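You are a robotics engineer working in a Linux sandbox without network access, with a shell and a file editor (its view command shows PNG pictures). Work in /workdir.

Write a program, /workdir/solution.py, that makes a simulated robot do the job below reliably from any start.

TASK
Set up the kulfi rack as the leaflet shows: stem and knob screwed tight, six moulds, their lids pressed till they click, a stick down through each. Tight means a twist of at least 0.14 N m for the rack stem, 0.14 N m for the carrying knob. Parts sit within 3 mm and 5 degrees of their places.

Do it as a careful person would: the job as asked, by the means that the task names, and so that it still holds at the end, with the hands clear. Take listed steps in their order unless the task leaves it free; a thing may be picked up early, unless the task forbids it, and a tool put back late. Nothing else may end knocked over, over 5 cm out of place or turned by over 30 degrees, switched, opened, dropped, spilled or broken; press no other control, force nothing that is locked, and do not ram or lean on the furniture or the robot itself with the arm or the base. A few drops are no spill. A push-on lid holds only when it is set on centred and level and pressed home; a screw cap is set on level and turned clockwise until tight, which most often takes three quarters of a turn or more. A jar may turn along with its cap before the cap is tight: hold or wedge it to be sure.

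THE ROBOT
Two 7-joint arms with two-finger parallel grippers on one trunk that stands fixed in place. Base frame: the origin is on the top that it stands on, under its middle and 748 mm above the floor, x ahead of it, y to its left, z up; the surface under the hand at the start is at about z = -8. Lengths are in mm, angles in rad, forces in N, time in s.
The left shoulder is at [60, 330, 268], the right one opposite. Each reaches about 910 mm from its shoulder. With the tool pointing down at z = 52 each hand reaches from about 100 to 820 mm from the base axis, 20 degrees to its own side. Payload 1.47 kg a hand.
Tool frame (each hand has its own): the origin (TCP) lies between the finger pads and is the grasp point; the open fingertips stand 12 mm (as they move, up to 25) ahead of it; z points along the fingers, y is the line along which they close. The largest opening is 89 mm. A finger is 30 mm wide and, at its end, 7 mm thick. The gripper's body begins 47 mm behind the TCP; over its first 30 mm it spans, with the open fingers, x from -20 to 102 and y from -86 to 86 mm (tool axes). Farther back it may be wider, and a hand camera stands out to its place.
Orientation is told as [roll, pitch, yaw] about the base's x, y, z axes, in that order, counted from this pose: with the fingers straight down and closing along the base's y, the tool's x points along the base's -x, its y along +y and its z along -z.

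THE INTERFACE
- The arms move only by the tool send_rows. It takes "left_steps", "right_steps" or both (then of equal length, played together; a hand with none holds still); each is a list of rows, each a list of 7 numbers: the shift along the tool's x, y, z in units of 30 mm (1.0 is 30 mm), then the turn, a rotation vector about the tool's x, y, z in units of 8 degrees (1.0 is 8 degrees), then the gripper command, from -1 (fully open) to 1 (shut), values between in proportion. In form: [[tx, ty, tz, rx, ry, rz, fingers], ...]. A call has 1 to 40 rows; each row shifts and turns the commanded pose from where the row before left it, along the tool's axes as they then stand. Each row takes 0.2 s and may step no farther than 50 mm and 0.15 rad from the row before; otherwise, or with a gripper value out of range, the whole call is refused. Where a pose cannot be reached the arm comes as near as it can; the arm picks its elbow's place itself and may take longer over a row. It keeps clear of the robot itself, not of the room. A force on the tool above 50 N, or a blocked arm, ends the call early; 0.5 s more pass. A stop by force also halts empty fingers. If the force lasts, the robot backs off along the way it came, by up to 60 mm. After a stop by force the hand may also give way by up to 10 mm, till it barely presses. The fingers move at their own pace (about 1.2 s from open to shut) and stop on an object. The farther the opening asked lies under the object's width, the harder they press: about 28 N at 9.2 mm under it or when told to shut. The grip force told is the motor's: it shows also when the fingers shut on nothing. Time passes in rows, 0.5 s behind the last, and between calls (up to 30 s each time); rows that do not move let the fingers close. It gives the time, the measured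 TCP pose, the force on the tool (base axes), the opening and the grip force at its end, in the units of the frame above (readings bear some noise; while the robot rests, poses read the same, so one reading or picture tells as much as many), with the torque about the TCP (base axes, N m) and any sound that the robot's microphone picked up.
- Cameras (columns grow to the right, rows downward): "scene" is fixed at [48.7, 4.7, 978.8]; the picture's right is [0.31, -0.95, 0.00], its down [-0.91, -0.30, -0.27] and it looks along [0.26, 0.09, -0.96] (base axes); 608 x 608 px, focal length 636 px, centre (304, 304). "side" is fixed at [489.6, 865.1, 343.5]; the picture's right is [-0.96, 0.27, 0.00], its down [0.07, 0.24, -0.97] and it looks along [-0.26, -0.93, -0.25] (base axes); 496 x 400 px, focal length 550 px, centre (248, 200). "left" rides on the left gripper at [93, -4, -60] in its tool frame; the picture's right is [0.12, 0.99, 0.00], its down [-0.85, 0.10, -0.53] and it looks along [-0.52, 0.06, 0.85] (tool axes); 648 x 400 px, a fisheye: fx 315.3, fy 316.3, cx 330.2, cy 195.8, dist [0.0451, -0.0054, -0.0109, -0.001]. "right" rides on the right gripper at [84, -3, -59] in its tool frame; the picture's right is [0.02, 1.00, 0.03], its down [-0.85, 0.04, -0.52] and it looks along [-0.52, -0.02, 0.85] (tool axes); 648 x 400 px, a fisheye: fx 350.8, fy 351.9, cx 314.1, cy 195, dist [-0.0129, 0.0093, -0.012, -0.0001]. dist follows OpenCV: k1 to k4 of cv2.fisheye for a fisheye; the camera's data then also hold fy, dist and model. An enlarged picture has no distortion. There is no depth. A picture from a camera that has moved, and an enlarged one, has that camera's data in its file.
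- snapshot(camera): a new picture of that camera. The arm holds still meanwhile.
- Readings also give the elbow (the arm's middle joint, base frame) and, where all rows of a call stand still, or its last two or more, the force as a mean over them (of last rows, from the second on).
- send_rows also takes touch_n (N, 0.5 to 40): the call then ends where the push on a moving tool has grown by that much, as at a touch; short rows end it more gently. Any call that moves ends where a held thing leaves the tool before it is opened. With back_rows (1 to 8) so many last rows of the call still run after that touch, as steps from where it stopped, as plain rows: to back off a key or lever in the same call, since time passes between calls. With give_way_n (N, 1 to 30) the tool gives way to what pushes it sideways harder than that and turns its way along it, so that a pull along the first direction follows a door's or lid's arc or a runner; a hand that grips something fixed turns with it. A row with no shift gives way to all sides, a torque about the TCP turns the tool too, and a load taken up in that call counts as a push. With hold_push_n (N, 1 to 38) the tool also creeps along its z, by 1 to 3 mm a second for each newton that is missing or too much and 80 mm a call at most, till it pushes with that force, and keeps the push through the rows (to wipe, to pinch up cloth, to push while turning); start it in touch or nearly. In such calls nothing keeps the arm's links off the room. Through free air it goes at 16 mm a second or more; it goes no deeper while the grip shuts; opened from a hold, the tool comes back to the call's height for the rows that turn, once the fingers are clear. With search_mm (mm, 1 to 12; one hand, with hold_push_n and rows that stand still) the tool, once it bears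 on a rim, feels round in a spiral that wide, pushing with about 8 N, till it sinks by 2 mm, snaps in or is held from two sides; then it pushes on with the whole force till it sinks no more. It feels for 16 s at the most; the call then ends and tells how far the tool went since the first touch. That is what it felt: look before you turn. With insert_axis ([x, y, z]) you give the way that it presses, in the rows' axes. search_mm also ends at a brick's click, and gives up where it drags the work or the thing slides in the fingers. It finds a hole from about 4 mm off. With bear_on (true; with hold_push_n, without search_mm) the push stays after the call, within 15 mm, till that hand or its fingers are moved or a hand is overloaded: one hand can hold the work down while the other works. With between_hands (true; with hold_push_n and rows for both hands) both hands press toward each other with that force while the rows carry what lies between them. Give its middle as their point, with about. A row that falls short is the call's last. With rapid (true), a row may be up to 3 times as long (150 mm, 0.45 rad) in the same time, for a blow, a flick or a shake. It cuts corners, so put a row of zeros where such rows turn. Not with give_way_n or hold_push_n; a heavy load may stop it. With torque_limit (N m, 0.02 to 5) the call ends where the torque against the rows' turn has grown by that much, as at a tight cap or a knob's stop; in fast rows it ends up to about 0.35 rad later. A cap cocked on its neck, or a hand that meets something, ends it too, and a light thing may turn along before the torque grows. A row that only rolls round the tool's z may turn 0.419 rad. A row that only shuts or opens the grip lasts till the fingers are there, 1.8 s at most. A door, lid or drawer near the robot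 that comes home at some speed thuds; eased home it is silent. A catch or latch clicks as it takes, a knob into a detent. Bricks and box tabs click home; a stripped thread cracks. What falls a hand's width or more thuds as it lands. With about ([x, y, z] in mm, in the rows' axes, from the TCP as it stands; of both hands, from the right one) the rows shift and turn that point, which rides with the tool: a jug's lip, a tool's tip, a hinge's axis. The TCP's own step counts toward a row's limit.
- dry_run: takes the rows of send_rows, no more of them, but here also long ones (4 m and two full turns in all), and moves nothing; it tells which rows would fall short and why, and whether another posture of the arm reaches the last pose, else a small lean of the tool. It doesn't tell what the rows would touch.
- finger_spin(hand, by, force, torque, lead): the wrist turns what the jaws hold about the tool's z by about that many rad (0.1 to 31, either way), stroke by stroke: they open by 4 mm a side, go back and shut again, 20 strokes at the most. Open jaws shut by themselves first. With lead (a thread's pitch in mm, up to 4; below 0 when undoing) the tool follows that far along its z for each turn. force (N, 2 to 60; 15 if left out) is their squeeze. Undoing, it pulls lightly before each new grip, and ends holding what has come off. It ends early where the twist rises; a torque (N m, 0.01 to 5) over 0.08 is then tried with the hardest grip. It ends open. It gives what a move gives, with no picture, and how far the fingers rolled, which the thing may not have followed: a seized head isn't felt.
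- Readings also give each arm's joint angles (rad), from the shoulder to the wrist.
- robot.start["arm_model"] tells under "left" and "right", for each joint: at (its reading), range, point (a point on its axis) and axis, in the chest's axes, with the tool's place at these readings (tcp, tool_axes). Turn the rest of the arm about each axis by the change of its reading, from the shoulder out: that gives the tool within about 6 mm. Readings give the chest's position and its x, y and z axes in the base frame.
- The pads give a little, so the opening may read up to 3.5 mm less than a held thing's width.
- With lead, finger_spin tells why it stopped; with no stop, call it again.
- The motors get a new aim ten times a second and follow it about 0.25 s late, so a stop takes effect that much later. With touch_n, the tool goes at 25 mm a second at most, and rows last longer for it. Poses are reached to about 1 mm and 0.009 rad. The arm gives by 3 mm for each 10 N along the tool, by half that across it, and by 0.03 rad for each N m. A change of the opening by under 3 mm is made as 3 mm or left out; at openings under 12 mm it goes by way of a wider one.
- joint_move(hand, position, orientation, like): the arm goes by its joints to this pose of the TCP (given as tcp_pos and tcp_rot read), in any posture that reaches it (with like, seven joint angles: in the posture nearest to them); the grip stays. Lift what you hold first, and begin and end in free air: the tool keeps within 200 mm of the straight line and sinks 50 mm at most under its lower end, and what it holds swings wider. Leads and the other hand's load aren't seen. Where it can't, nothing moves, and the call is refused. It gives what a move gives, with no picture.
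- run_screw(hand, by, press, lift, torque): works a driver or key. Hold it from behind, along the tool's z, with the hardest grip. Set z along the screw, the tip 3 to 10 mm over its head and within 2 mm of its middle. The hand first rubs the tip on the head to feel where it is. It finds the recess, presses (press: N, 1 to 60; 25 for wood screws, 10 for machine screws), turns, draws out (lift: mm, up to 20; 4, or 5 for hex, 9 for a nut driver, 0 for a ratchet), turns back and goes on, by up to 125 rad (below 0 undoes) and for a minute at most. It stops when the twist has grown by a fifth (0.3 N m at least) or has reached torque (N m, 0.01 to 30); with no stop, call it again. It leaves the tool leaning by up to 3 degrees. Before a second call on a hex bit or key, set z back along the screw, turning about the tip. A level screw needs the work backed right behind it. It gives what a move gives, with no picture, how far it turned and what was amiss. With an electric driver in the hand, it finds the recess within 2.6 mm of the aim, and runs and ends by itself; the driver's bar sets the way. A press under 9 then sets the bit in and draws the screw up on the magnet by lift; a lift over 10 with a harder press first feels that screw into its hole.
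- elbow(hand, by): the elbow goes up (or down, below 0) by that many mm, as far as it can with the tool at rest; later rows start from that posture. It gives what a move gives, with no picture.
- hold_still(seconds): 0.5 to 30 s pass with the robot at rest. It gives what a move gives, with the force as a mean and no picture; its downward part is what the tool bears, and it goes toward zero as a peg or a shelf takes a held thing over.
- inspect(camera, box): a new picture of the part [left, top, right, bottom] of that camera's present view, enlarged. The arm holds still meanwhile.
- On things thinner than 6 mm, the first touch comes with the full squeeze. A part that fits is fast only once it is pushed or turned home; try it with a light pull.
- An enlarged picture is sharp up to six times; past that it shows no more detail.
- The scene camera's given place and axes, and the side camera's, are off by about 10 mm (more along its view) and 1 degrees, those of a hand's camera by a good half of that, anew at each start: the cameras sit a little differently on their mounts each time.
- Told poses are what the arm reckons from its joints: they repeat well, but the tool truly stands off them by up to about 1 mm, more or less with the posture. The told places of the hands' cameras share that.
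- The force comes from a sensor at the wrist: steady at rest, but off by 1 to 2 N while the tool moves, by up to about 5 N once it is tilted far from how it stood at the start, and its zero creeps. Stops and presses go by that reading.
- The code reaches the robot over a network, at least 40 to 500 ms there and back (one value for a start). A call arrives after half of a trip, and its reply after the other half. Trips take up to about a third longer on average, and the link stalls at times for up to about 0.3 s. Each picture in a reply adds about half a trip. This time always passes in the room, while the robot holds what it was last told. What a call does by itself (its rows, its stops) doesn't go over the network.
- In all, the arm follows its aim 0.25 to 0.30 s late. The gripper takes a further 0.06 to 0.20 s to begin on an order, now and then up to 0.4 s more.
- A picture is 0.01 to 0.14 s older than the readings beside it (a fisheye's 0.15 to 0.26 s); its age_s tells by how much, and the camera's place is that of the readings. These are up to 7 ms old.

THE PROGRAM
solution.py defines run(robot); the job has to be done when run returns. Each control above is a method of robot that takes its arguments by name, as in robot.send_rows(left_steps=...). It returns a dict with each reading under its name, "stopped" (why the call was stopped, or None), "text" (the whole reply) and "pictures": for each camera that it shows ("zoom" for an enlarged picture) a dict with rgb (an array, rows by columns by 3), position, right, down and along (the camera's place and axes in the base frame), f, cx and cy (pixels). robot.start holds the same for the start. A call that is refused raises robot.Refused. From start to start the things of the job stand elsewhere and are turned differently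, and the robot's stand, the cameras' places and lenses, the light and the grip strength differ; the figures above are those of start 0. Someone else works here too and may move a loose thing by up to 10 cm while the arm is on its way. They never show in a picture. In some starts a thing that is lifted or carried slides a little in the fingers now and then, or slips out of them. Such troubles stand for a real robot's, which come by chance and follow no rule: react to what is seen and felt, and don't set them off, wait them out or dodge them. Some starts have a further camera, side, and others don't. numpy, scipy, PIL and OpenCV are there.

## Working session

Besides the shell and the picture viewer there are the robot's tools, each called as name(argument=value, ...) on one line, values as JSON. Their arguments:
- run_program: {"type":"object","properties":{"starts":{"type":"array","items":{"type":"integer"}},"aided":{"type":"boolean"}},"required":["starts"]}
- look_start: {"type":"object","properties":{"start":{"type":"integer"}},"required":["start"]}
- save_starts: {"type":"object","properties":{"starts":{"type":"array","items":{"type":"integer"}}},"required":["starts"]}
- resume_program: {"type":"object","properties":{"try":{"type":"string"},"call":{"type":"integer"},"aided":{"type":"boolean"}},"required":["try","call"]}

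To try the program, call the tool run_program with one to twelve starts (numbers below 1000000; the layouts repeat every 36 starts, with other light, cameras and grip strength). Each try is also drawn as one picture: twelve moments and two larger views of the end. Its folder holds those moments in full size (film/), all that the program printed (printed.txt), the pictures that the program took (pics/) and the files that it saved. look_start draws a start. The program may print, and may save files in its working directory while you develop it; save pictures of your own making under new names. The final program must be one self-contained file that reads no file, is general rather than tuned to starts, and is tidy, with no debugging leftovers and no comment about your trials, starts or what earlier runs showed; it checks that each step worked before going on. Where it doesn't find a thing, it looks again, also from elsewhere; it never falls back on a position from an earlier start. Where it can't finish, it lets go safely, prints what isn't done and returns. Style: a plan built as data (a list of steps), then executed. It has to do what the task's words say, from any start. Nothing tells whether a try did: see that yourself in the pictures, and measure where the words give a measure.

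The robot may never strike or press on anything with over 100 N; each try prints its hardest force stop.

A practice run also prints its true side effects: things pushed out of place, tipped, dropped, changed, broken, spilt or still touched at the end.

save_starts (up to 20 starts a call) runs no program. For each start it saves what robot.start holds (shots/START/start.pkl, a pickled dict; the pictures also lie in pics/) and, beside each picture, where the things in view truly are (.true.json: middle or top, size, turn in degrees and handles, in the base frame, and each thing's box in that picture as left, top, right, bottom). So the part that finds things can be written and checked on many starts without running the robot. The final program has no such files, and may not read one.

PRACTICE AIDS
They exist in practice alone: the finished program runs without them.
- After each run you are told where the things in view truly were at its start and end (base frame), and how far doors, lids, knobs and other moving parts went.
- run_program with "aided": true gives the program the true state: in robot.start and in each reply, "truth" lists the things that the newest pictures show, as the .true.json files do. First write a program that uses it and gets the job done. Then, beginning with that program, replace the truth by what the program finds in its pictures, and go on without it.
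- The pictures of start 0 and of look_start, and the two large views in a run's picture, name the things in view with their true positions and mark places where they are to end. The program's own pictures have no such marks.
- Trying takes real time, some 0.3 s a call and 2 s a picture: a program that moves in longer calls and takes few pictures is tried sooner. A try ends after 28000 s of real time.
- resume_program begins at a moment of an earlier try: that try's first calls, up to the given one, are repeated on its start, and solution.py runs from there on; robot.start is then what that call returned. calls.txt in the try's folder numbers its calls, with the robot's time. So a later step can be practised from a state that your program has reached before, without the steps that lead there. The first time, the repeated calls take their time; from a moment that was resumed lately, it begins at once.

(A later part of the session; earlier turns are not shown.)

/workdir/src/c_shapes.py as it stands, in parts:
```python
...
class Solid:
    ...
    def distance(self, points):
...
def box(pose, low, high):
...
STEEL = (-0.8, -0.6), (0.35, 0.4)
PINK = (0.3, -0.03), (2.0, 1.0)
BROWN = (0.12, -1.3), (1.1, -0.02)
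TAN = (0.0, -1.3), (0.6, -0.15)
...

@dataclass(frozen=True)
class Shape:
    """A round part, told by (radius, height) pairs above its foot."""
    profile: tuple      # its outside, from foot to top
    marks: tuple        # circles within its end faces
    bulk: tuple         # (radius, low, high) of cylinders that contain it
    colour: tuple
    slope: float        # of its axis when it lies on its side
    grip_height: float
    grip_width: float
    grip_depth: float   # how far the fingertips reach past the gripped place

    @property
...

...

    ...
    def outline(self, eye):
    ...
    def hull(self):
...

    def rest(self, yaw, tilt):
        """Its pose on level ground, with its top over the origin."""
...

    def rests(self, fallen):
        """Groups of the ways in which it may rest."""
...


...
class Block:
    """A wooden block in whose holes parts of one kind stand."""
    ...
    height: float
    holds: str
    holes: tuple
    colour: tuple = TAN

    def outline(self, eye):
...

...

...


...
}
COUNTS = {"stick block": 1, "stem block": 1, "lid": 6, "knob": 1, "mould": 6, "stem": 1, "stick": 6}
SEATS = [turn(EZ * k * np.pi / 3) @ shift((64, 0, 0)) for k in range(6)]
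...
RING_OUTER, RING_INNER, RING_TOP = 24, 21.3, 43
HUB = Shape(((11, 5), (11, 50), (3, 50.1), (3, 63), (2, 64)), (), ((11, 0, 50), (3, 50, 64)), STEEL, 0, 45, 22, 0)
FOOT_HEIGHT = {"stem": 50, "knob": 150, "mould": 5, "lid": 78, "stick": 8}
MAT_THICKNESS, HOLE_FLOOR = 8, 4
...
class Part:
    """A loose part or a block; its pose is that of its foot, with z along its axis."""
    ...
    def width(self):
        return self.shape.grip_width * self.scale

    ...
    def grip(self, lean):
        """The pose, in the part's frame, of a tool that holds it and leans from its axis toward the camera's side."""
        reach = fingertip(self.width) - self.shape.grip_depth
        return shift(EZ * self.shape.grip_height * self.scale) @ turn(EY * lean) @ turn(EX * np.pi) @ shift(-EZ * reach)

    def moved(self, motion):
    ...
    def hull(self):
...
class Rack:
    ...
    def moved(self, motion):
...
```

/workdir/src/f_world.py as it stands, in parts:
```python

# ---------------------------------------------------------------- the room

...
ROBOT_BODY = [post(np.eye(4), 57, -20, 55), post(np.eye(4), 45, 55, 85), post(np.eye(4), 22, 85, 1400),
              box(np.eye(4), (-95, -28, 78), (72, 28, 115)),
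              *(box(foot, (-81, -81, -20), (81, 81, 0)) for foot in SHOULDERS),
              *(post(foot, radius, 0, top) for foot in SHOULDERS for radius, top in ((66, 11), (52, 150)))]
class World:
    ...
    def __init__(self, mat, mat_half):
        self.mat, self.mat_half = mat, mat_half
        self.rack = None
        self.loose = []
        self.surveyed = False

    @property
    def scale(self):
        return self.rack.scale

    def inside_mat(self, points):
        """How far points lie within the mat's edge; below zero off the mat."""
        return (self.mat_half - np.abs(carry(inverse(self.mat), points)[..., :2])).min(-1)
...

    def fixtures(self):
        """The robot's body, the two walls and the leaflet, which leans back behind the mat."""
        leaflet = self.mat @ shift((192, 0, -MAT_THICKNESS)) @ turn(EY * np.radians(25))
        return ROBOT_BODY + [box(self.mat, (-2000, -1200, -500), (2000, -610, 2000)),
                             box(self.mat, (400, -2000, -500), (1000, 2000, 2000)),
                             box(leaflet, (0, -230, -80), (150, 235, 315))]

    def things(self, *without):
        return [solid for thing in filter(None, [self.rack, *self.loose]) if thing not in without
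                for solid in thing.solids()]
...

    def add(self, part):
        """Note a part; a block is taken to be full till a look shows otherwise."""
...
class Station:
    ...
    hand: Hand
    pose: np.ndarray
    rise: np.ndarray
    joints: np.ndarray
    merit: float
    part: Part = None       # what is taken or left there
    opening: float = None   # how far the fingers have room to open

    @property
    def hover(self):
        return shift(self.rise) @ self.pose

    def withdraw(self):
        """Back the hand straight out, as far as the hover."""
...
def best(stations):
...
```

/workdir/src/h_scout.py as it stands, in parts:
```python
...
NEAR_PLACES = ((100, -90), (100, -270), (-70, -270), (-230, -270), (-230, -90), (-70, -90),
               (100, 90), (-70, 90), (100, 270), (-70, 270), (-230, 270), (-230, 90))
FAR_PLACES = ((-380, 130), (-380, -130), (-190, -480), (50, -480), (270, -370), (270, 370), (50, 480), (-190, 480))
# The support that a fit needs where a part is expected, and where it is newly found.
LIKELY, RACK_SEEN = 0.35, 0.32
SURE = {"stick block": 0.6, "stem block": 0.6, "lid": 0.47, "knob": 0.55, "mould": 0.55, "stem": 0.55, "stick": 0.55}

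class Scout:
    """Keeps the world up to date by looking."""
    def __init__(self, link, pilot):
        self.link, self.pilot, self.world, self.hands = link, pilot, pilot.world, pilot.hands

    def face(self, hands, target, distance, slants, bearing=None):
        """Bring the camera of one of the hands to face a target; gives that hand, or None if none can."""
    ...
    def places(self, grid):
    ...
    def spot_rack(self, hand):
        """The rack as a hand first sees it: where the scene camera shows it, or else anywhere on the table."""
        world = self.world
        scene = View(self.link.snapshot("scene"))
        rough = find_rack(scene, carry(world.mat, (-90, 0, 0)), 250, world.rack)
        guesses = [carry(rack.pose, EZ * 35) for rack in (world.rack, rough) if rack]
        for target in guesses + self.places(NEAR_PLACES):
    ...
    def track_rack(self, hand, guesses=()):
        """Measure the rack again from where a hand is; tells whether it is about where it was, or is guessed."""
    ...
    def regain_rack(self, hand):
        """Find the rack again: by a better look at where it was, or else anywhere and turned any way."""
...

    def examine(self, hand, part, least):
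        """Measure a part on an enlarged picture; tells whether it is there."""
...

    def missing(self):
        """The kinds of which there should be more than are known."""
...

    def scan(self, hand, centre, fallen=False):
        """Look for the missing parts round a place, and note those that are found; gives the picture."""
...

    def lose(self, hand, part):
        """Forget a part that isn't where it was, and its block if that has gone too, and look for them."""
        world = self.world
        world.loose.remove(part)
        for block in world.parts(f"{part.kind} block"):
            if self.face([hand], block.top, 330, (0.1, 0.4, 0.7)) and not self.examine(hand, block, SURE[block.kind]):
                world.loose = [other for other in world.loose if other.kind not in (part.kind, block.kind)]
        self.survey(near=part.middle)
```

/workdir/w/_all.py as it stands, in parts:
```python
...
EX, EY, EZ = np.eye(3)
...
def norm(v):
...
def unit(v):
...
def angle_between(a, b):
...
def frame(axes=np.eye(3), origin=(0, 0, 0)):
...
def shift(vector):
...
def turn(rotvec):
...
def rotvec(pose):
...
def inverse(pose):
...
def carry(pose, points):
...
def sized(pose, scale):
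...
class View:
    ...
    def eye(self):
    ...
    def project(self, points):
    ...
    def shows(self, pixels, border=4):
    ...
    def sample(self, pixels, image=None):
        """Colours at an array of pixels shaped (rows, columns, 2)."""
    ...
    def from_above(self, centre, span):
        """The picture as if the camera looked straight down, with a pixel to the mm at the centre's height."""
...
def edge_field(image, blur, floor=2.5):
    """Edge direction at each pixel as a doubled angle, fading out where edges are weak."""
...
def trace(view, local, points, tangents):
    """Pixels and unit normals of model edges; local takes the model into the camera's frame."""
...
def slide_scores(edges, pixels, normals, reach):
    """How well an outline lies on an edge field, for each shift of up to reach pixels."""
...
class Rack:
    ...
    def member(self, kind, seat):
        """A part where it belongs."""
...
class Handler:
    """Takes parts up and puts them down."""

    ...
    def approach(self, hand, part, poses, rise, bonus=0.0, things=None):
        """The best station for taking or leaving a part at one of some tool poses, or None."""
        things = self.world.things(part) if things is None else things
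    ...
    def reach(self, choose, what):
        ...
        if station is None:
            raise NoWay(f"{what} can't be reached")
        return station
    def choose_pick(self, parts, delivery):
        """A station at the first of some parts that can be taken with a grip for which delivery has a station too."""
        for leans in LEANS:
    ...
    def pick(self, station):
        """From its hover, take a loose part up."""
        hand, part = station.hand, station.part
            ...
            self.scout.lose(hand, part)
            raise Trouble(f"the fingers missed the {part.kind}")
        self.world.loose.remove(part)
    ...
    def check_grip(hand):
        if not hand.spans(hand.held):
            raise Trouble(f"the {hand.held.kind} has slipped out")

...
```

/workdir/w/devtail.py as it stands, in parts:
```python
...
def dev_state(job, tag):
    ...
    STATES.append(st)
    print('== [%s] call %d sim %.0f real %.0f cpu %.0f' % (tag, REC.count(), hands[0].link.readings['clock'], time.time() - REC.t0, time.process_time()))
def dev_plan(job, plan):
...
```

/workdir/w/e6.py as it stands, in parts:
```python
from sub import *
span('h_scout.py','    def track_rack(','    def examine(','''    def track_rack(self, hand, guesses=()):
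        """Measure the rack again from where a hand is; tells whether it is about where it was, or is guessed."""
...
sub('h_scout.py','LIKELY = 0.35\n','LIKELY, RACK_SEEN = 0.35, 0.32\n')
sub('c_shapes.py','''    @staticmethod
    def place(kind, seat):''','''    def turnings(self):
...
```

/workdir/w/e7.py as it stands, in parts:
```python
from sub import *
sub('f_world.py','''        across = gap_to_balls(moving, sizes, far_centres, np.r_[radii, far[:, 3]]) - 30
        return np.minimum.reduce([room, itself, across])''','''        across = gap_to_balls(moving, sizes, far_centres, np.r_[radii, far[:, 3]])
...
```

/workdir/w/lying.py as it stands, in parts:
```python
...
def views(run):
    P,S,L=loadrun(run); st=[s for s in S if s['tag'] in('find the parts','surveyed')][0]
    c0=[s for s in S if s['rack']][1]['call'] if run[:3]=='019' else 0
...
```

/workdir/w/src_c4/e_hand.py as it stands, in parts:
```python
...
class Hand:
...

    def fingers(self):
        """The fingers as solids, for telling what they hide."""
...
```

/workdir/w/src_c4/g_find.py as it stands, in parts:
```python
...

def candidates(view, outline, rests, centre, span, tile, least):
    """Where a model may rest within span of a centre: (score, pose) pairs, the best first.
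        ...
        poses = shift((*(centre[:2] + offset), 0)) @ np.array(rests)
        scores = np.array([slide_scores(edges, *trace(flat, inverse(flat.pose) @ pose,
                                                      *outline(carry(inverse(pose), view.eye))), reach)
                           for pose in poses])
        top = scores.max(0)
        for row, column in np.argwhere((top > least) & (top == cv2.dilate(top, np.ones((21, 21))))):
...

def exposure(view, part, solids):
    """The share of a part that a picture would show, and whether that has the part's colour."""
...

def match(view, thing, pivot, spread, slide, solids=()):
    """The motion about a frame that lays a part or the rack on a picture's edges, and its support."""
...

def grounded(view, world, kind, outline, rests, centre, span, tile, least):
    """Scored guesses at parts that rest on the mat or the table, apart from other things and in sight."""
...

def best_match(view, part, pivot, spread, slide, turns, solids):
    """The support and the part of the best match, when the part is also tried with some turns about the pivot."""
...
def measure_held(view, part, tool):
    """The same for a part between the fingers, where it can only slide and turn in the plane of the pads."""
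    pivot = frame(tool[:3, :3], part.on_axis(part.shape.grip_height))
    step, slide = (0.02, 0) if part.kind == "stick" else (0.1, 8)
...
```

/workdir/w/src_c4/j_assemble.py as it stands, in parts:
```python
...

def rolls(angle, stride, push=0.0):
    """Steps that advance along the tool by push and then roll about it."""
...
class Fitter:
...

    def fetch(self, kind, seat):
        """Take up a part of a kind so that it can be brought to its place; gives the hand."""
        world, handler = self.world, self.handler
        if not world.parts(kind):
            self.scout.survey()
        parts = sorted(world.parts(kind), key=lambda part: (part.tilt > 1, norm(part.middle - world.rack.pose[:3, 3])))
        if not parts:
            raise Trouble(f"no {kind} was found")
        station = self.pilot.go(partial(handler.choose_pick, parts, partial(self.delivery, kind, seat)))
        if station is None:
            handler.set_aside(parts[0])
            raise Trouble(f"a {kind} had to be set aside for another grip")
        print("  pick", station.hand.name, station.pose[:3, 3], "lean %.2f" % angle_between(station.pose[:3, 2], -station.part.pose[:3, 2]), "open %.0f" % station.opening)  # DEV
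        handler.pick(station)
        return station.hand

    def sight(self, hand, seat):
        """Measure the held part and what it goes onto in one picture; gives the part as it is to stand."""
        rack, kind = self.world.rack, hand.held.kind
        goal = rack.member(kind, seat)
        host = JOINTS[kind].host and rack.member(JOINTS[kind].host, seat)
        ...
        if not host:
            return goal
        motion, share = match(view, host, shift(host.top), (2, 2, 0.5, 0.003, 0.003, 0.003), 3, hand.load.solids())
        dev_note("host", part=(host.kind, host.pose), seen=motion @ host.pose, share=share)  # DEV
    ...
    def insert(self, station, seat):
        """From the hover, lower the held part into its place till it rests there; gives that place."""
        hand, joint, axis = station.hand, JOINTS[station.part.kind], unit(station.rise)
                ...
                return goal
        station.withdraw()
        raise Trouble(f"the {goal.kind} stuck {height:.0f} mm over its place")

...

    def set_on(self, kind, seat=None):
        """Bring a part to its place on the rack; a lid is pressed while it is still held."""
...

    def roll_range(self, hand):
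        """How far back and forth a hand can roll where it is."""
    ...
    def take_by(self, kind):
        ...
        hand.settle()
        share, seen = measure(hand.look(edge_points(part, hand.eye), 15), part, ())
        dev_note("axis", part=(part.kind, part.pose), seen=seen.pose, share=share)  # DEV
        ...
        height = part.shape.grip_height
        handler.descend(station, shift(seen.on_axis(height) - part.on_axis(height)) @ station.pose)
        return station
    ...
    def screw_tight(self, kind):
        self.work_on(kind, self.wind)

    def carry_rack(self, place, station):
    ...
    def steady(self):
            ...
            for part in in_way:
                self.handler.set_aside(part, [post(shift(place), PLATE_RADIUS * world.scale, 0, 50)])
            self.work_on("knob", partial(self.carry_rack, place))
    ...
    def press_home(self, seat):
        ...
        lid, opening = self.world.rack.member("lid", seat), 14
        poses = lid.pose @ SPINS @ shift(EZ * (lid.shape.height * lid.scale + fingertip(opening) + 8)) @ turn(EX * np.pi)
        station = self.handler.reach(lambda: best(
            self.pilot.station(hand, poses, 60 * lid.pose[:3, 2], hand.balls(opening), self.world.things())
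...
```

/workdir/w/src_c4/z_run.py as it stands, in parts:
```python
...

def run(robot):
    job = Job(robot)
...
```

```bash
cd /workdir/w && cat > e8.py <<'E'
from sub import *
# ---- shapes
sub('c_shapes.py','''    slope: float        # of its axis when it lies on its side
    grip_height: float
    grip_width: float
    grip_depth: float   # how far the fingertips reach past the gripped place
''','''    tilts: tuple        # at which it can rest on level ground
    holds: tuple        # where it can be gripped, the usual place first
''')
sub('c_shapes.py','''@dataclass(frozen=True)
class Shape:''','''@dataclass(frozen=True)
class Hold:
    """A place on a part's axis at which the fingers take it."""
    height: float
    width: float
    depth: float        # how far the fingertips reach past that place


@dataclass(frozen=True)
class Shape:''')
span('c_shapes.py','    def rest(self, yaw, tilt):','@dataclass(frozen=True)\nclass Block','''    def rest(self, tilt, scale=1.0):
        """Its pose on level ground, with its middle over the origin and its top toward x."""
        lowest = min(z * np.cos(tilt) - radius * np.sin(tilt) for radius, z in self.profile)
        return shift(-scale * np.array([self.height / 2 * np.sin(tilt), 0, lowest])) @ turn(EY * tilt)

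    def stands(self):
        """The poses in which it may stand on the ground."""
        return [np.eye(4)] if 0 in self.tilts else []

    def falls(self):
        """The poses in which it may lie after a fall."""
        yaws = np.linspace(0, 2 * np.pi, 20 + int(self.height ** 2 / 250), endpoint=False)
        return [turn(EZ * yaw) @ self.rest(tilt) for tilt in self.tilts if tilt
                for yaw in (yaws if tilt < np.pi else [0])]


''')
sub('c_shapes.py','    holds: str\n','    content: str\n')
span('c_shapes.py','    def rests(self, fallen):','COUNTS =','''    def stands(self):
        return [turn(EZ * yaw) for yaw in np.linspace(-np.pi / 4, np.pi / 4, int(0.45 * self.half[1]))]

    @staticmethod
    def falls():
        return []


SHAPES = {
    "stick block": Block((22.8, 136), 27.5, "stick", (-115, -69, -23, 23, 69, 115)),
    "stem block": Block((30, 30), 25.5, "stem", (0,)),
    "lid": Shape(((17, 0), (19.4, 6.9), (23.5, 7), (23.5, 16), (22.5, 17)), ((5, 17), (2.9, 14), (2.9, 0)),
                 ((19.4, 0, 7), (23.5, 7, 17)), PINK, (0, np.pi), (Hold(12, 47, 4.5),)),
    "knob": Shape(((12, 0), (12, 16), (18, 16.1), (18, 28), (13, 33)), (),
                  ((12, 0, 16), (18, 16, 33)), BROWN, (0, 1.21, np.pi / 2, np.pi), (Hold(22, 36, 10),)),
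    "mould": Shape(((16.5, 0), (22.5, 70), (22.5, 80)), ((20.1, 80),), ((18.5, 0, 24), (20.5, 24, 48), (22.5, 48, 80)),
                   STEEL, (0, 1.485, np.pi), (Hold(75, 45, 12), Hold(24, 39, 12))),
    "stem": Shape(((9, 0), (9, 85), (13.1, 85.1), (13.1, 100), (3, 100.1), (3, 111), (2, 112)), (),
                  ((9, 0, 85), (13, 85, 100), (3, 100, 112)), STEEL, (1.523, 0), (Hold(92.5, 26, 12),)),
    "stick": Shape(((1.3, 0), (2.3, 3), (2.3, 127), (1.3, 130)), (),
                   ((2.5, 0, 130),), TAN, (np.pi / 2,), (Hold(119, 4.6, 11),)),
}
''')
sub('c_shapes.py','STEEL, 0, 45, 22, 0)','STEEL, (), ())')
sub('c_shapes.py','''    pose: np.ndarray
    scale: float

    @property
    def shape(self):
        return SHAPES[self.kind]
''','''    pose: np.ndarray
    scale: float
    taken_at: int = 0   # which of its shape's holds is used

    @property
    def shape(self):
        return SHAPES[self.kind]

    @property
    def hold(self):
        return self.shape.holds[self.taken_at]
''')
sub('c_shapes.py','self.shape.grip_width * self.scale','self.hold.width * self.scale')
sub('c_shapes.py','self.shape.grip_depth','self.hold.depth')
sub('c_shapes.py','self.shape.grip_height','self.hold.height')
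# ---- world
sub('f_world.py','''        self.rack = None
        self.loose = []
''','''        self.leaflet_span = -310, 310
        self.rack = None
        self.loose = []
''')
span('f_world.py','    def fixtures(self):','    def things(','''    def fixtures(self):
        """The robot's body, the two walls, the things on the next table, and the leaflet."""
        right, left = self.leaflet_span
        return ROBOT_BODY + [box(self.mat, (-2000, -1200, -500), (2000, -610, 2000)),
                             box(self.mat, (400, -2000, -500), (1000, 2000, 2000)),
                             box(self.mat, (-2000, 640, -500), (2000, 2000, 200)),
                             box(self.leaflet, (-10, right, -80), (200, left, 350))]

''')
sub('f_world.py','''    def inside_mat(self, points):''','''    @property
    def leaflet(self):
        """The frame of the leaflet, which leans back behind the mat; z runs up the sheet."""
        return self.mat @ shift((195, 0, -MAT_THICKNESS)) @ turn(EY * np.radians(29.5))

    def inside_mat(self, points):''')
span('f_world.py','    def add(self, part):','# -------','''    def has_room(self, part):
        """Whether a part can be where it seems to be, without standing in something else."""
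        core = 0.6 * part.hull() + 0.4 * part.middle if isinstance(part.shape, Shape) else part.middle
        return all(solid.distance(core).min() > 0 for solid in self.fixtures() + self.things())

    def add(self, part):
        """Note a part; a block is taken to be full till a look shows otherwise."""
        self.loose.append(part)
        if isinstance(part.shape, Block):
            holes = [self.scale * np.array([0, y, HOLE_FLOOR]) for y in part.shape.holes]
            self.loose += [Part(part.shape.content, part.pose @ shift(hole), self.scale) for hole in holes]


''')
# ---- finding
span('g_find.py','def grounded(','def best_match(','''def sightings(view, world, kind, centre):
    """Standing parts of a kind that a picture seems to show round a place, the likeliest first."""
    shape, solids, found = SHAPES[kind], world.fixtures() + world.things(), []
    ground = sized(frame(world.mat[:3, :3], EZ * (world.mat[2, 3] - 2)), world.scale)
    tile = 2 * SCAN_SPAN if isinstance(shape, Block) else 45
    for _, pose in candidates(view, shape.outline, ground @ shape.stands(), centre, SCAN_SPAN, tile, 0.2):
        part = Part(kind, *unsized(pose))
        ray = part.top - view.eye
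        part = part.moved(shift(ray / ray[2] * (world.ground(part.middle) - ground[2, 3])))
        if len(found) < 20 and world.has_room(part) and is_plain(view, part, solids):
            motion, share = match(view, part, shift(part.middle), (6, 6, 3, 0.02, 0.02, 0.2), 0, solids)
            found.append((share, part.moved(motion)))
    return [part for score, part in sorted(found, key=lambda pair: -pair[0]) if score > 0.28]


def pooled(views, world, kind, rests, place, reach):
    """Of some ways to lie within reach of a place, the one that several pictures together show best.

    Shadows and highlights shift from picture to picture, but a part's outline stays. Gives a score and the part.
    """
    shape, place = SHAPES[kind], np.append(place[:2], world.ground(place))
    poses, middle = sized(shift(place), world.scale) @ rests, place + EZ * shape.radius
    solids = world.fixtures() + world.things()
    views = (view for view in sorted(views, key=lambda view: norm(view.eye - middle))
             if view.shows(view.project(middle), 40) and not hidden(middle[None], view.eye, view.fingers + solids)[0])
    views, scores = list(itertools.islice(views, 5)), 0
    for view in views:
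        flat = view.from_above(middle, reach + 100)
        edges = edge_field(flat.smooth, 0.7, 1.5)
        edges -= cv2.GaussianBlur(edges, (0, 0), 4)
        scores += slide_all(flat, edges, shape.outline, poses, reach) / max(len(views), 4)
    if not views:
        return 0.0, None
    k, row, column = np.unravel_index(scores.argmax(), scores.shape)
    part = Part(kind, *unsized(shift((column - reach, reach - row, 0)) @ poses[k]))
    return scores.max() * (sum(is_plain(view, part, solids) for view in views) > 1), part


def fallen(views, world, kind, places):
    """Scored guesses at fallen parts of a kind round some places, the likeliest first."""
    lattice = carry(world.mat, [(x, y, 0) for x in range(-420, 400, 60) for y in range(-600, 601, 60)])
    tiles = lattice[norm(lattice[:, None] - places).min(1) < 1.4 * SCAN_SPAN]
    found = []
    for score, part in (pooled(views, world, kind, SHAPES[kind].falls(), tile, 32) for tile in tiles):
        if score > 0.07:
            yaw = np.arctan2(part.pose[1, 2], part.pose[0, 2])
            rests = [turn(EZ * (yaw + 0.02 * k)) @ part.shape.rest(part.tilt) for k in range(-6, 7)]
            found.append(pooled(views, world, kind, rests, part.middle, 12))
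    return sorted(found, key=lambda pair: -pair[0])


''')
span('g_find.py','def exposure(','def match(','''def is_plain(view, part, solids, least=0.6):
    """Whether a picture would show enough of a part, and has the part's colour there."""
    points = edge_points(part, view.eye)
    pixels = view.project(points)
    free = view.shows(pixels) & ~hidden(points, view.eye, [*view.fingers, *solids])
    if free.mean() < least:
        return False
    inner = 0.65 * pixels[free] + 0.35 * pixels[free].mean(0)
    red, green, blue = np.log(view.sample(inner[None])[0] + 2).T
    hue, (low, high) = np.median([red - green, blue - green], axis=1), part.shape.colour
    return bool(np.all((hue > low) & (hue < high)))


''')
sub('g_find.py','''        scores = np.array([slide_scores(edges, *trace(flat, inverse(flat.pose) @ pose,
                                                      *outline(carry(inverse(pose), view.eye))), reach)
                           for pose in poses])
''','''        scores = slide_all(flat, edges, outline, poses, reach)
''')
sub('g_find.py','''def candidates(''','''def slide_all(view, edges, outline, poses, reach):
    """The slide scores of a model in each of some poses."""
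    traces = (trace(view, inverse(view.pose) @ pose, *outline(carry(inverse(pose), view.eye))) for pose in poses)
    return np.array([slide_scores(edges, pixels, normals, reach) for pixels, normals in traces])


def candidates(''')
sub('g_find.py','part.shape.grip_height','part.hold.height')
open('/workdir/src/g_find.py','a').write('''

def fit_leaflet(world, views):
    """How far the leaflet reaches to both sides, by the pink lids that are drawn all along its lower row."""
    across = np.arange(-320, 321, 2.0)
    points = carry(world.leaflet, across[:, None] * EY + np.arange(50, 110, 4.0)[:, None, None] * EZ)
    votes = np.zeros(points.shape[:2])
    for view in views:
        pixels = view.project(points)
        red, green, _ = np.moveaxis(view.sample(pixels) + 2, 2, 0)
        votes += view.shows(pixels) * np.where(red > 1.55 * green, 1, -0.6)
    pink = across[(votes > 0).sum(0) > 1]
    return (pink.min() - 25, pink.max() + 35) if len(pink) and 330 < np.ptp(pink) < 450 else world.leaflet_span
''')
# ---- scout
span('h_scout.py','    def scan(self','    def lose(','''    def scan(self, hand, centre):
        """Look for missing parts that stand round a place, and note those that are found; gives the picture."""
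        world, view = self.world, hand.look()
        for kind in self.missing():
            tried = []
            for part in sightings(view, world, kind, centre) if SHAPES[kind].stands() else ():
                if (kind not in self.missing() or not world.has_room(part)
                        or len(tried) >= 3 or any(norm(part.top - top) < 10 for top in tried)):
                    continue
                if self.examine(hand, part, SURE[kind]) and world.has_room(part):
                    world.add(part)
                else:
                    tried.append(part.top)
        return view

    def gather_fallen(self, views, places):
        """Note the missing parts that several pictures show lying round some places."""
        for kind in self.missing():
            for score, part in fallen(views, self.world, kind, places) if SHAPES[kind].falls() else ():
                if score > 0.1: print("   fallen", kind, part.middle, part.pose[:3, 2], "score %.2f" % score, self.world.has_room(part))  # DEV
                if score > FALLEN_SEEN and kind in self.missing() and self.world.has_room(part):
                    self.world.add(part)

    def rounds(self, near):
        """Rounds of looks, each of (place, slants, bearing), from the likeliest on."""
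        grid = self.places(NEAR_PLACES)
        if near is not None:
            grid.sort(key=lambda place: norm(place - near))
            yield [(near, STEEP, None)] + [(near, SLANTED, k * np.pi / 2) for k in range(4)]
        yield [(place, STEEP, None) for place in grid]
        yield [(place, STEEP, None) for place in self.places(FAR_PLACES)]
        yield [(place, SLANTED, None) for place in grid]

    def survey(self, near=None):
        """Look round the table till everything is found."""
        world, views = self.world, []
        for looks in self.rounds(near):
            for place, slants, bearing in looks:
                hand = self.missing() and self.face(self.hands, place, 330, slants, bearing)
                if self.missing(): print("survey", place, bearing, hand and hand.name, self.missing())  # DEV
                if hand:
                    views.append(self.scan(hand, place))
            if not world.surveyed and len(views) <= len(NEAR_PLACES):
                world.mat, world.mat_half = fit_mat(world, views)
                world.leaflet_span = fit_leaflet(world, views)
            self.gather_fallen(views, [place for place, _, _ in looks])
            if not self.missing():
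                break
        world.surveyed = True

''')
sub('h_scout.py','LIKELY, RACK_SEEN = 0.35, 0.32\n','LIKELY, RACK_SEEN, FALLEN_SEEN = 0.35, 0.32, 0.125\n')
sub('h_scout.py','# The support that','STEEP, SLANTED = (0.1, 0.4, 0.7), (0.5, 0.35, 0.7)\n# The support that')
sub('h_scout.py','330, (0.1, 0.4, 0.7))','330, STEEP)')
E
python e8.py; cat > t22.py <<'E'
from lying import *
import time
LEAF=pickle.load(open('leaf.pkl','rb'))
for run in sys.argv[1:]:
    i=int(run.split('start')[1]); st,V=views(run); w=mkworld(st); w.loose=[q for q in w.loose if q.tilt<1]
    V=[v for p,v in V if not p['zoom'] and p['call']>45][:12]
    w.leaflet_span=fit_leaflet(w,V); print(run,len(V),'leaflet',np.array(w.leaflet_span))
    all_=w.loose
    for q in all_:
        if q.kind in('stem','stick'): continue
        w.loose=[r for r in all_ if r is not q and r.kind not in('stem','stick')]
        if not w.has_room(q): print('   NO ROOM',q.kind,q.middle)
    w.loose=all_
    if i in LY:
        t=time.time(); F=fallen(V,w,'mould',[carry(w.mat,(x,y,20)) for x,y in NEAR_PLACES])
        print('   ',['%.2f e%.0f %s'%(s,min(norm(p.middle-x) for x in LY[i]),w.has_room(p)) for s,p in F[:6] if p],'%.0fs'%(time.time()-t),flush=True)
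E
export OMP_NUM_THREADS=1; (python t22.py 019_start{0,1,2,3,4,7,11,15,18,26,30,32} > a.txt 2>&1 &  python t22.py 017_start{4,7,18,21,23,26,27,30,33} > b.txt 2>&1; wait); cat a.txt b.txt
```

```text
Still running in the background as job /tmp/bash_jobs.1000/4fcae59761d1 (pid 5448).
```

```bash
cd /workdir/w; cat a.txt b.txt
```

```text
019_start0 12 leaflet [-295.  153.]
019_start1 9 leaflet [-249.  159.]
019_start2 10 leaflet [-135.  285.]
019_start3 8 leaflet [-227.  229.]
019_start4 12 leaflet [-213.  215.]
    ['0.25 e1 True', '0.25 e0 True', '0.10 e76 True', '0.09 e62 False', '0.09 e480 False', '0.08 e72 True'] 122s
019_start7 11 leaflet [-227.  223.]
    ['0.19 e1 True', '0.10 e353 False', '0.09 e250 True', '0.09 e233 True', '0.09 e369 False', '0.09 e369 True'] 115s
019_start11 10 leaflet [-233.  219.]
019_start15 9 leaflet [-199.  213.]
019_start18 12 leaflet [-199.  223.]
    ['0.22 e2 True', '0.11 e77 True', '0.11 e437 False', '0.10 e421 False', '0.09 e550 True', '0.09 e42 True'] 128s
019_start26 12 leaflet [-225.  225.]
    ['0.22 e1 True', '0.22 e1 True', '0.22 e1 True', '0.18 e2 True', '0.18 e2 True', '0.10 e98 False'] 138s
017_start4 12 leaflet [-213.  215.]
    ['0.25 e2 True', '0.24 e2 True', '0.10 e113 False', '0.09 e480 False', '0.09 e72 True', '0.09 e732 False'] 135s
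017_start7 11 leaflet [-229.  223.]
    ['0.18 e1 True', '0.10 e249 True', '0.09 e370 False', '0.09 e234 True', '0.08 e340 False', '0.08 e320 True'] 115s
017_start18 12 leaflet [-199.  225.]
    ['0.21 e1 True', '0.11 e77 True', '0.09 e437 False', '0.09 e421 False', '0.09 e7 True', '0.08 e422 False'] 122s
017_start21 10 leaflet [-229.  227.]
017_start23 11 leaflet [-229.  183.]
017_start26 12 leaflet [-225.  225.]
    ['0.23 e1 True', '0.22 e1 True', '0.22 e0 True', '0.18 e1 True', '0.18 e1 True', '0.11 e98 False'] 137s
```

```bash
cd /workdir/w && cat > ../src/i_handle.py <<'E'


# ---------------------------------------------------------------- handling parts

# Groups of leans that a hand may have from the axis of what it holds, from the most natural on.
LEANS = ((0.0, 0.13, 0.26), (0.4, -0.25, -0.5), (-0.7, -0.85, -1.0), (-1.15, -1.3, -1.45))
ANY_LEANS = LEANS + ((1.2, 1.5, 1.8), (-1.8, -2.1, -2.4, 2.1), (np.pi, -2.8))
SPARES = (14, 7)    # how much wider than a part the fingers open
PICK_RISE = 100 * EZ
TOUCH = 4.0


def steepest(poses):
    """Of some tool poses, the one that points down the most."""
    return poses[poses[:, 2, 2].argmin()]


class Handler:
    """Takes parts up and puts them down."""

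    def __init__(self, scout):
        self.scout, self.pilot, self.world, self.hands = scout, scout.pilot, scout.world, scout.hands

    def holder(self):
        return next((hand for hand in self.hands if hand.held), None)

    def approach(self, hand, part, poses, rise, bonus=0.0, things=None):
        """The best station for taking or leaving a part at one of some tool poses, or None."""
        things = self.world.things(part) if things is None else things
        for spare in SPARES:
            balls = hand.balls(part.width, part.width + spare)
            station = self.pilot.station(hand, poses, rise, balls, things, bonus + 0.5 * spare)
            if station:
                return replace(station, part=part, opening=part.width + spare)
        return None

    def reach(self, choose, what):
        station = self.pilot.go(choose)
        if station is None:
            raise NoWay(f"{what} can't be reached")
        return station

    def grasp(self, hand, part, lean, bonus=0.0, things=None):
        """A station for taking a part with some lean; one that lies is taken with the fingertips level."""
        poses, palm = part.pose @ SPINS @ part.grip(lean), hand.palm()
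        if gap_to_solids(placed(poses[:1], palm), palm[:, 3], part.solids())[0] < 3:
            return None
        if part.lying:
            pose = steepest(poses)
            lowest = carry(pose, [(x, 0, fingertip(part.width)) for x in (-15, 15)])[:, 2].min()
            poses = (shift(EZ * max(0, self.world.ground(pose[:3, 3]) + 1.2 - lowest)) @ pose)[None]
        return self.approach(hand, part, poses, PICK_RISE, bonus, things)

    def choose_pick(self, parts, delivery, groups=LEANS):
        """A station at the first of some parts that can be taken with a grip for which delivery has a station too."""
        for leans in groups:
            onward = [(hand, lean, delivery(hand, parts[0].grip(lean))) for hand in self.hands for lean in leans]
            for part in parts:
                station = best(self.grasp(hand, part, lean, then.merit) for hand, lean, then in onward if then)
                if station:
                    return station
        return None

    def descend(self, station, goal):
        """Bring the open fingers down round a part; round one that lies they go till they graze the ground."""
        hand, part = station.hand, station.part
        hand.move(shift(unit(station.rise) * (part.hold.depth + 28 + part.lying * part.shape.radius)) @ goal)
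        hand.feel(shift(-2.5 * EZ * part.lying) @ goal, TOUCH + 1)
        if hand.short_of(goal) > 3 + part.lying:
            station.withdraw()
            raise Trouble(f"the fingers met something on their way to the {part.kind}")

    def pick(self, station):
        """From its hover, take a loose part up."""
        hand, part = station.hand, station.part
        grip = inverse(part.pose) @ station.pose
        hand.grip(station.opening)
        hand.move(shift(0.6 * station.rise) @ station.pose)
        hand.settle()
        try:
            if not self.scout.examine(hand, part, LIKELY):
                raise Trouble(f"the {part.kind} isn't where it was")
            self.descend(station, part.pose @ grip)
            hand.grip(0)
            if not hand.spans(part):
                raise Trouble(f"the fingers missed the {part.kind}")
        except Trouble:
            self.release(station)
            self.scout.lose(hand, part)
            raise
        self.world.loose.remove(part)
        hand.held = part.moved(inverse(hand.pose))
        station.withdraw()
        self.check_grip(hand)

    def berths(self, part, tilt, reserved):
        """Poses on free spots of the mat in which a part may be left at a tilt, to be taken by its top later."""
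        world, rest = self.world, part.shape.rest(tilt, part.scale)
        poses = np.concatenate([shift(spot + 3 * EZ) @ SPINS[::2] @ rest for spot in world.free_spots(part, reserved)])
        return [pose for pose in poses if not tilt or any(
            self.grasp(hand, Part(part.kind, pose, part.scale), -0.7, things=world.things(part)) for hand in self.hands)]

    def landings(self, part, reserved=()):
        """For each way to leave a part, the best first, what gives the station for it from a hand and its grip."""
        def landing(berths, hand, grip):
            turned = inverse(berths[0]) @ steepest(berths[0] @ SPINS @ grip)
            return self.approach(hand, part, berths @ turned, PICK_RISE)

        ways = (self.berths(part, tilt, reserved) for tilt in part.shape.tilts if tilt < np.pi)
        return (partial(landing, berths) for berths in ways if berths)

    def put_down(self, station):
        """From its hover, set the held part down, and see how it comes to rest."""
        hand = station.hand
        hand.move(shift(20 * EZ) @ station.pose)
        hand.feel(shift(-12 * EZ) @ station.pose, TOUCH)
        self.check_grip(hand)
        self.scout.lost_near = hand.load.middle
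        self.release(station)
        self.scout.survey()

    def unload(self, reserved=()):
        """Put down what a hand holds, if anything."""
        hand = self.holder()
        if hand:
            stations = (self.pilot.go(partial(landing, hand, inverse(hand.held.pose)))
                        for landing in self.landings(hand.held, reserved))
            station = next(filter(None, stations), None)
            if station is None:
                raise NoWay("no free place can be reached")
            self.put_down(station)

    def set_aside(self, parts, reserved=()):
        """Move one of some parts to a roomy place, and leave it upright if one grip can turn it so far."""
        for part in parts:
            for landing in self.landings(part, reserved):
                for part.taken_at in range(len(part.shape.holds)):
                    station = self.pilot.go(partial(self.choose_pick, [part], landing, ANY_LEANS))
                    if station:
                        print("  aside", station.hand.name, station.pose[:3, 3], "lean %.2f" % angle_between(station.pose[:3, 2], -part.pose[:3, 2]), "open %.0f" % station.opening)  # DEV
                        self.pick(station)
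                        return self.unload(reserved)
            part.taken_at = 0
        raise NoWay(f"no {parts[0].kind} can be reached")

    @staticmethod
    def check_grip(hand):
        if not hand.spans(hand.held):
            raise Trouble(f"the {hand.held.kind} has slipped out")

    @staticmethod
    def release(station):
        station.hand.grip(station.opening)
        station.hand.held = None
        station.withdraw()

    def recover(self):
        """After a trouble, note whether a part has left the fingers, and over what place."""
        hand = self.holder()
        if hand:
            hand.settle()
            if not hand.spans(hand.held):
                self.scout.lost_near, hand.held = hand.load.middle, None
E
cat > e9.py <<'E'
from sub import *
sub('e_hand.py','''    def fingers(self):''','''    def palm(self):
        """The balls of the gripper's body and camera."""
        balls = self.balls(FULL_OPENING)
        return balls[balls[:, 3] > 20]

    def fingers(self):''')
sub('h_scout.py','FALLEN_SEEN = 0.35, 0.32, 0.125','FALLEN_SEEN = 0.35, 0.32, 0.135')
sub('h_scout.py','''pilot.world, pilot.hands
''','''pilot.world, pilot.hands
        self.lost_near = None   # where a part that is missing now was last known to be
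''')
sub('h_scout.py','''    def rounds(self, near):''','''    def rounds(self):''')
sub('h_scout.py','''        if near is not None:
''','''        if self.lost_near is not None:
            near = np.append(self.lost_near[:2], self.world.mat[2, 3] + 20)
''')
sub('h_scout.py','def survey(self, near=None):','def survey(self):')
sub('h_scout.py','self.rounds(near)','self.rounds()')
sub('h_scout.py','''        self.survey(near=part.middle)''','''        self.survey()''')
sub('h_scout.py','''        world.loose.remove(part)
''','''        world.loose.remove(part)
        self.lost_near = part.middle
''')
span('h_scout.py','    def examine(','    def missing(','''    def examine(self, hand, part, least, *without):
        """Measure a part on an enlarged picture; tells whether it is there. Some things may be known not to hide it."""
        view, solids = hand.look(edge_points(part, hand.eye), 10), self.world.things(part, *without)
        share, seen = measure(view, part, solids + self.world.fixtures())
        there = share > least and is_plain(view, seen, solids, 0.1)
        dev_note("examine", part=(part.kind, part.pose), seen=seen.pose, share=share)  # DEV
        print("   examine", part.kind, seen.middle, "tilt %.1f" % np.degrees(seen.tilt), "moved", seen.top - part.top, "share %.2f" % share, there)  # DEV
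        if there:
            part.pose = seen.pose
        return there

''')
span('j_assemble.py','    def fetch(','    def sight(','''    def fetch(self, kind, seat):
        """Have a part of a kind in a grip with which it can be brought to its place; gives the hand."""
        world, handler, delivery = self.world, self.handler, partial(self.delivery, kind, seat)
        hand = handler.holder()
        if hand and (hand.held.kind, hand.held.taken_at) == (kind, 0) and delivery(hand, inverse(hand.held.pose)):
            return hand
        handler.unload()
        for _ in range(4):
            parts = sorted(world.parts(kind), key=lambda part: (part.tilt > 1, norm(part.middle - world.rack.top)))
            if not parts:
                raise Trouble(f"no {kind} was found")
            station = self.pilot.go(partial(handler.choose_pick, parts, delivery))
            if station:
                print("  pick", station.hand.name, station.pose[:3, 3], "lean %.2f" % angle_between(station.pose[:3, 2], -station.part.pose[:3, 2]), "open %.0f" % station.opening)  # DEV
                handler.pick(station)
                return station.hand
            handler.set_aside(parts)
        raise Trouble(f"no grip on a {kind} leads to its place")

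''')
span('j_assemble.py','    def set_on(','    def roll_range(','''    def accept(self, hand, kind, seat):
        """Note a part as fitted if a hand's camera shows it in its place, and as loose if it only stands near it."""
        rack = self.world.rack
        goal, seen = rack.member(kind, seat), rack.member(kind, seat)
        if self.scout.examine(hand, seen, SURE[kind] - 0.1):
            if sits(seen, goal, JOINTS[kind].rest):
                rack.fitted.append((kind, seat))
            else:
                self.world.add(seen)
        return (kind, seat) in rack.fitted

    def look_at_place(self, kind, seat):
        """Bring a camera to face a place on the rack from outside; gives the hand."""
        goal = self.world.rack.member(kind, seat)
        hand = self.scout.face(self.handler.hands, goal.top, 220, SLANTED, rotvec(goal.pose)[2])
        if hand is None:
            raise NoWay(f"the place of the {kind} can't be seen")
        return hand

    def set_on(self, kind, seat=None):
        """Bring a part to its place on the rack; a lid is pressed while it is still held."""
        scout, handler = self.scout, self.handler
        if kind in scout.missing() and not handler.holder():
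            if self.accept(self.look_at_place(kind, seat), kind, seat):
                return
            if scout.lost_near is not None or not self.world.parts(kind):
                scout.survey()
        hand = self.fetch(kind, seat)
        station = handler.reach(partial(self.delivery, kind, seat, hand, inverse(hand.held.pose)), "its place")
        hand.settle()
        handler.check_grip(hand)
        if not scout.track_rack(hand):
            scout.regain_rack(hand)
            station = handler.reach(partial(self.delivery, kind, seat, hand, inverse(hand.held.pose)), "its place")
        if norm(self.world.rack.member(kind, seat).top - station.part.top) > 4:
            raise Trouble("the rack has been moved")
        clicks = hand.link.clicks
        self.insert(station, seat)
        if kind == "lid":
            self.press(station, seat, HELD_PRESS, clicks)
        handler.release(station)
        hand.settle()
        if not self.accept(hand, kind, seat):
            scout.lost_near = station.part.middle
            raise Trouble(f"the {kind} isn't seen in its place")

''')
sub('j_assemble.py','''def rolls(''','''def sits(part, goal, height):
    """Whether a part stands over its goal, and at most so high."""
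    offset = (part.middle - goal.middle) @ goal.pose[:3, :3]
    return (norm(offset[:2]) < 4 and offset[2] < height * goal.scale
            and angle_between(part.pose[:3, 2], goal.pose[:3, 2]) < 0.06 + 0.01 * height)


def rolls(''')
sub('j_assemble.py','till it rests there; gives that place."""','till it rests there."""')
sub('j_assemble.py','''                return goal
        station.withdraw()''','''                return
        station.withdraw()''')
span('j_assemble.py','''        share, seen = measure(hand.look(edge_points(part, hand.eye), 15), part, ())''','''        handler.descend(station''','''        seen = replace(part)
        if not self.scout.examine(hand, seen, LIKELY, world.rack):
            self.scout.regain_rack(hand)
            raise Trouble(f"the {kind} isn't where it was")
        height = part.hold.height
''')
sub('j_assemble.py','''        self.work_on(kind, self.wind)
''','''        """Screw a part on, and see that it has gone all the way down."""
        self.work_on(kind, self.wind)
        rack, hand = self.world.rack, self.pilot.working
        seen = rack.member(kind, None)
        if not (self.scout.examine(hand, seen, LIKELY, rack) and sits(seen, rack.member(kind, None), 2.5)):
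            raise Trouble(f"the {kind} isn't seen to be down")
''')
sub('j_assemble.py','self.handler.set_aside(part, [','self.handler.set_aside([part], [')
sub('j_assemble.py','''        world = self.world
        for _ in range(3):
            if world.footing()''','''        world = self.world
        self.handler.unload()
        for _ in range(3):
            if world.footing()''')
sub('j_assemble.py','''        poses = lid.pose @ SPINS @ shift(EZ * (lid.shape.height * lid.scale + fingertip(opening) + 8)) @ turn(EX * np.pi)
''','''        height = lid.shape.height * lid.scale + fingertip(opening) + 8
        poses = lid.pose @ SPINS @ shift(EZ * height) @ turn(EX * np.pi)
''')
sub('h_scout.py','        world.surveyed = True\n','        world.surveyed, self.lost_near = True, None\n')
span('z_run.py','def run(robot):',None,'''    def give_up(self):
        """Put down what is held and take the hands clear."""
        self.attempt("put the held part down", self.handler.unload)
        self.attempt("take the hands clear", self.pilot.park)


def run(robot):
    job = Job(robot)
    plan = job.plan()
    plan = dev_plan(job, plan)  # DEV
    for index, step in enumerate(plan):
        if not job.attempt(*step):
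            job.give_up()
            print("Not done:", "; ".join(name for name, *_ in plan[index:]))
            return
    print("The kulfi rack is set up.")
''')
sub('z_run.py','''        return False


    def give_up''','''        return False

    def give_up''')
E
python e9.py
cat > dry.py <<'E'
"""the whole plan on a kinematic stand-in, with true places"""
from tw import *
import dev
YAW={4:[5],7:[195],18:[175],26:[180,170],30:[170]}
from lying import LY
def dry(i):
    t0=time.time(); w,p,hands=truth_world(i); link=hands[0].link
    for c,y in zip(LY.get(i,[]),YAW.get(i,[])):
        c=np.array(c,float); w.add(Part('mould',shift((*c[:2],w.mat[2,3]-8))@turn(EZ*np.radians(y))@SHAPES['mould'].rest(1.485,w.scale),w.scale))
    f=glob.glob('/workdir/runs/*_start%d/log.pkl'%i)
    for g in sorted(f)[::-1]:
        try: st=[s for s in pickle.load(open(g,'rb'))[1] if s['tag'] in('find the parts','surveyed')][0]; w.mat,w.mat_half=st['mat'],st['half']; break
        except Exception: pass
    w.leaflet_span=(-230,215 if i==4 else 230)
    job=Job.__new__(Job); job.hands,job.world,job.pilot=hands,w,p; sc=job.scout=Scout(link,p); job.handler=Handler(sc); ft=job.fitter=Fitter(job.handler)
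    sc.examine=lambda *a:True; sc.track_rack=lambda *a:True; sc.missing=lambda:[]; sc.survey=lambda:None
    ft.sight=lambda hand,seat:w.rack.member(hand.held.kind,seat); ft.wind=lambda st:out.append('roll%.1f'%np.ptp(ft.roll_range(st.hand))); ft.clicked=set(range(6))
    Hand.spans=lambda s,p:True
    def put_down(st): st.hand.move(st.pose); w.add(replace(st.hand.load.moved(shift(-3*EZ)),taken_at=0)); out.append('down%.1f'%st.hand.load.tilt); job.handler.release(st)
    job.handler.put_down=put_down; out=[]
    def pr(*a,**k):
        if a[0] in('  pick','  aside'): out.append(('ASIDE' if a[0]=='  aside' else '')+a[1][0]+a[3][5:8])
        elif not a[0].startswith(' '): out.append('['+' '.join(map(str,a))+']')
    dev.print=pr
    for step in job.plan()[5:]:
        if len(step)>2 and step[1]==ft.set_on and not w.parts(step[2]): w.rack.fitted.append((step[2],(step+(None,))[3])); out.append('-'); continue
        try: step[1](*step[2:])
        except Trouble as e: out.append('FAIL %s: %s'%(step[0],e)); break
    print(i,' '.join(out),'cpu %.0f'%(time.time()-t0),flush=True)
for i in map(int,sys.argv[1:]): dry(i)
E
export OMP_NUM_THREADS=1; (timeout 560 python dry.py 4 7 18 > a.txt 2>&1 &  timeout 560 python dry.py 26 30 12 > b.txt 2>&1; wait); cat a.txt b.txt
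```

```text
4 l0.0 roll5.5 l0.1 roll5.5 l0.2 l0.2 l0.2 r0.2 r0.2 ASIDEl1.8 down1.5 l0.8 l0.2 - - - - - l0.1 l0.2 l0.2 l0.2 l0.0 l0.0 cpu 84
7 l0.2 roll5.5 l0.1 roll5.6 l0.2 l0.2 l0.2 l0.2 r0.2 ASIDEr1.8 down1.5 r0.8 r0.2 - - - - - r0.2 r0.1 r0.2 r0.1 r0.2 r0.2 cpu 66
18 l0.2 roll5.5 l0.1 roll5.5 l0.2 r0.2 r0.2 l0.2 l0.2 ASIDEr1.8 down1.5 r0.8 r0.2 - - - - - r0.1 r0.0 r0.1 r0.2 r0.2 l0.0 cpu 71
019_start30 12 leaflet [-205.  219.]
    ['0.21 e1 True', '0.21 e1 True', '0.11 e433 False', '0.10 e433 False', '0.10 e552 False', '0.10 e566 False'] 140s
019_start32 9 leaflet [-193.  249.]
26 l0.0 roll5.5 l0.0 roll5.5 l0.2 l0.2 l0.2 l0.2 ASIDEr1.8 FAIL put mould 5 in: no free place can be reached cpu 54
30 l0.1 roll5.5 l0.2 roll5.6 l0.2 l0.2 l0.2 l0.2 l0.2 ASIDEr1.8 down1.5 r0.7 l0.2 - - - - - l0.2 l0.2 l0.2 l0.1 l0.0 l0.0 cpu 65
12 r0.2 roll5.6 r0.2 roll5.5 r0.2 l0.2 l0.2 l0.1 r0.8 r0.2 ASIDEr0.7 down0.0 r0.2 - - - - - r0.2 r0.1 r0.2 r0.2 r0.2 r0.2 cpu 62
017_start27 9 leaflet [-221.  247.]
017_start30 12 leaflet [-203.  219.]
    ['0.21 e1 True', '0.20 e2 True', '0.11 e553 False', '0.10 e446 False', '0.10 e433 False', '0.10 e433 False'] 138s
017_start33 11 leaflet [-233.  233.]
```

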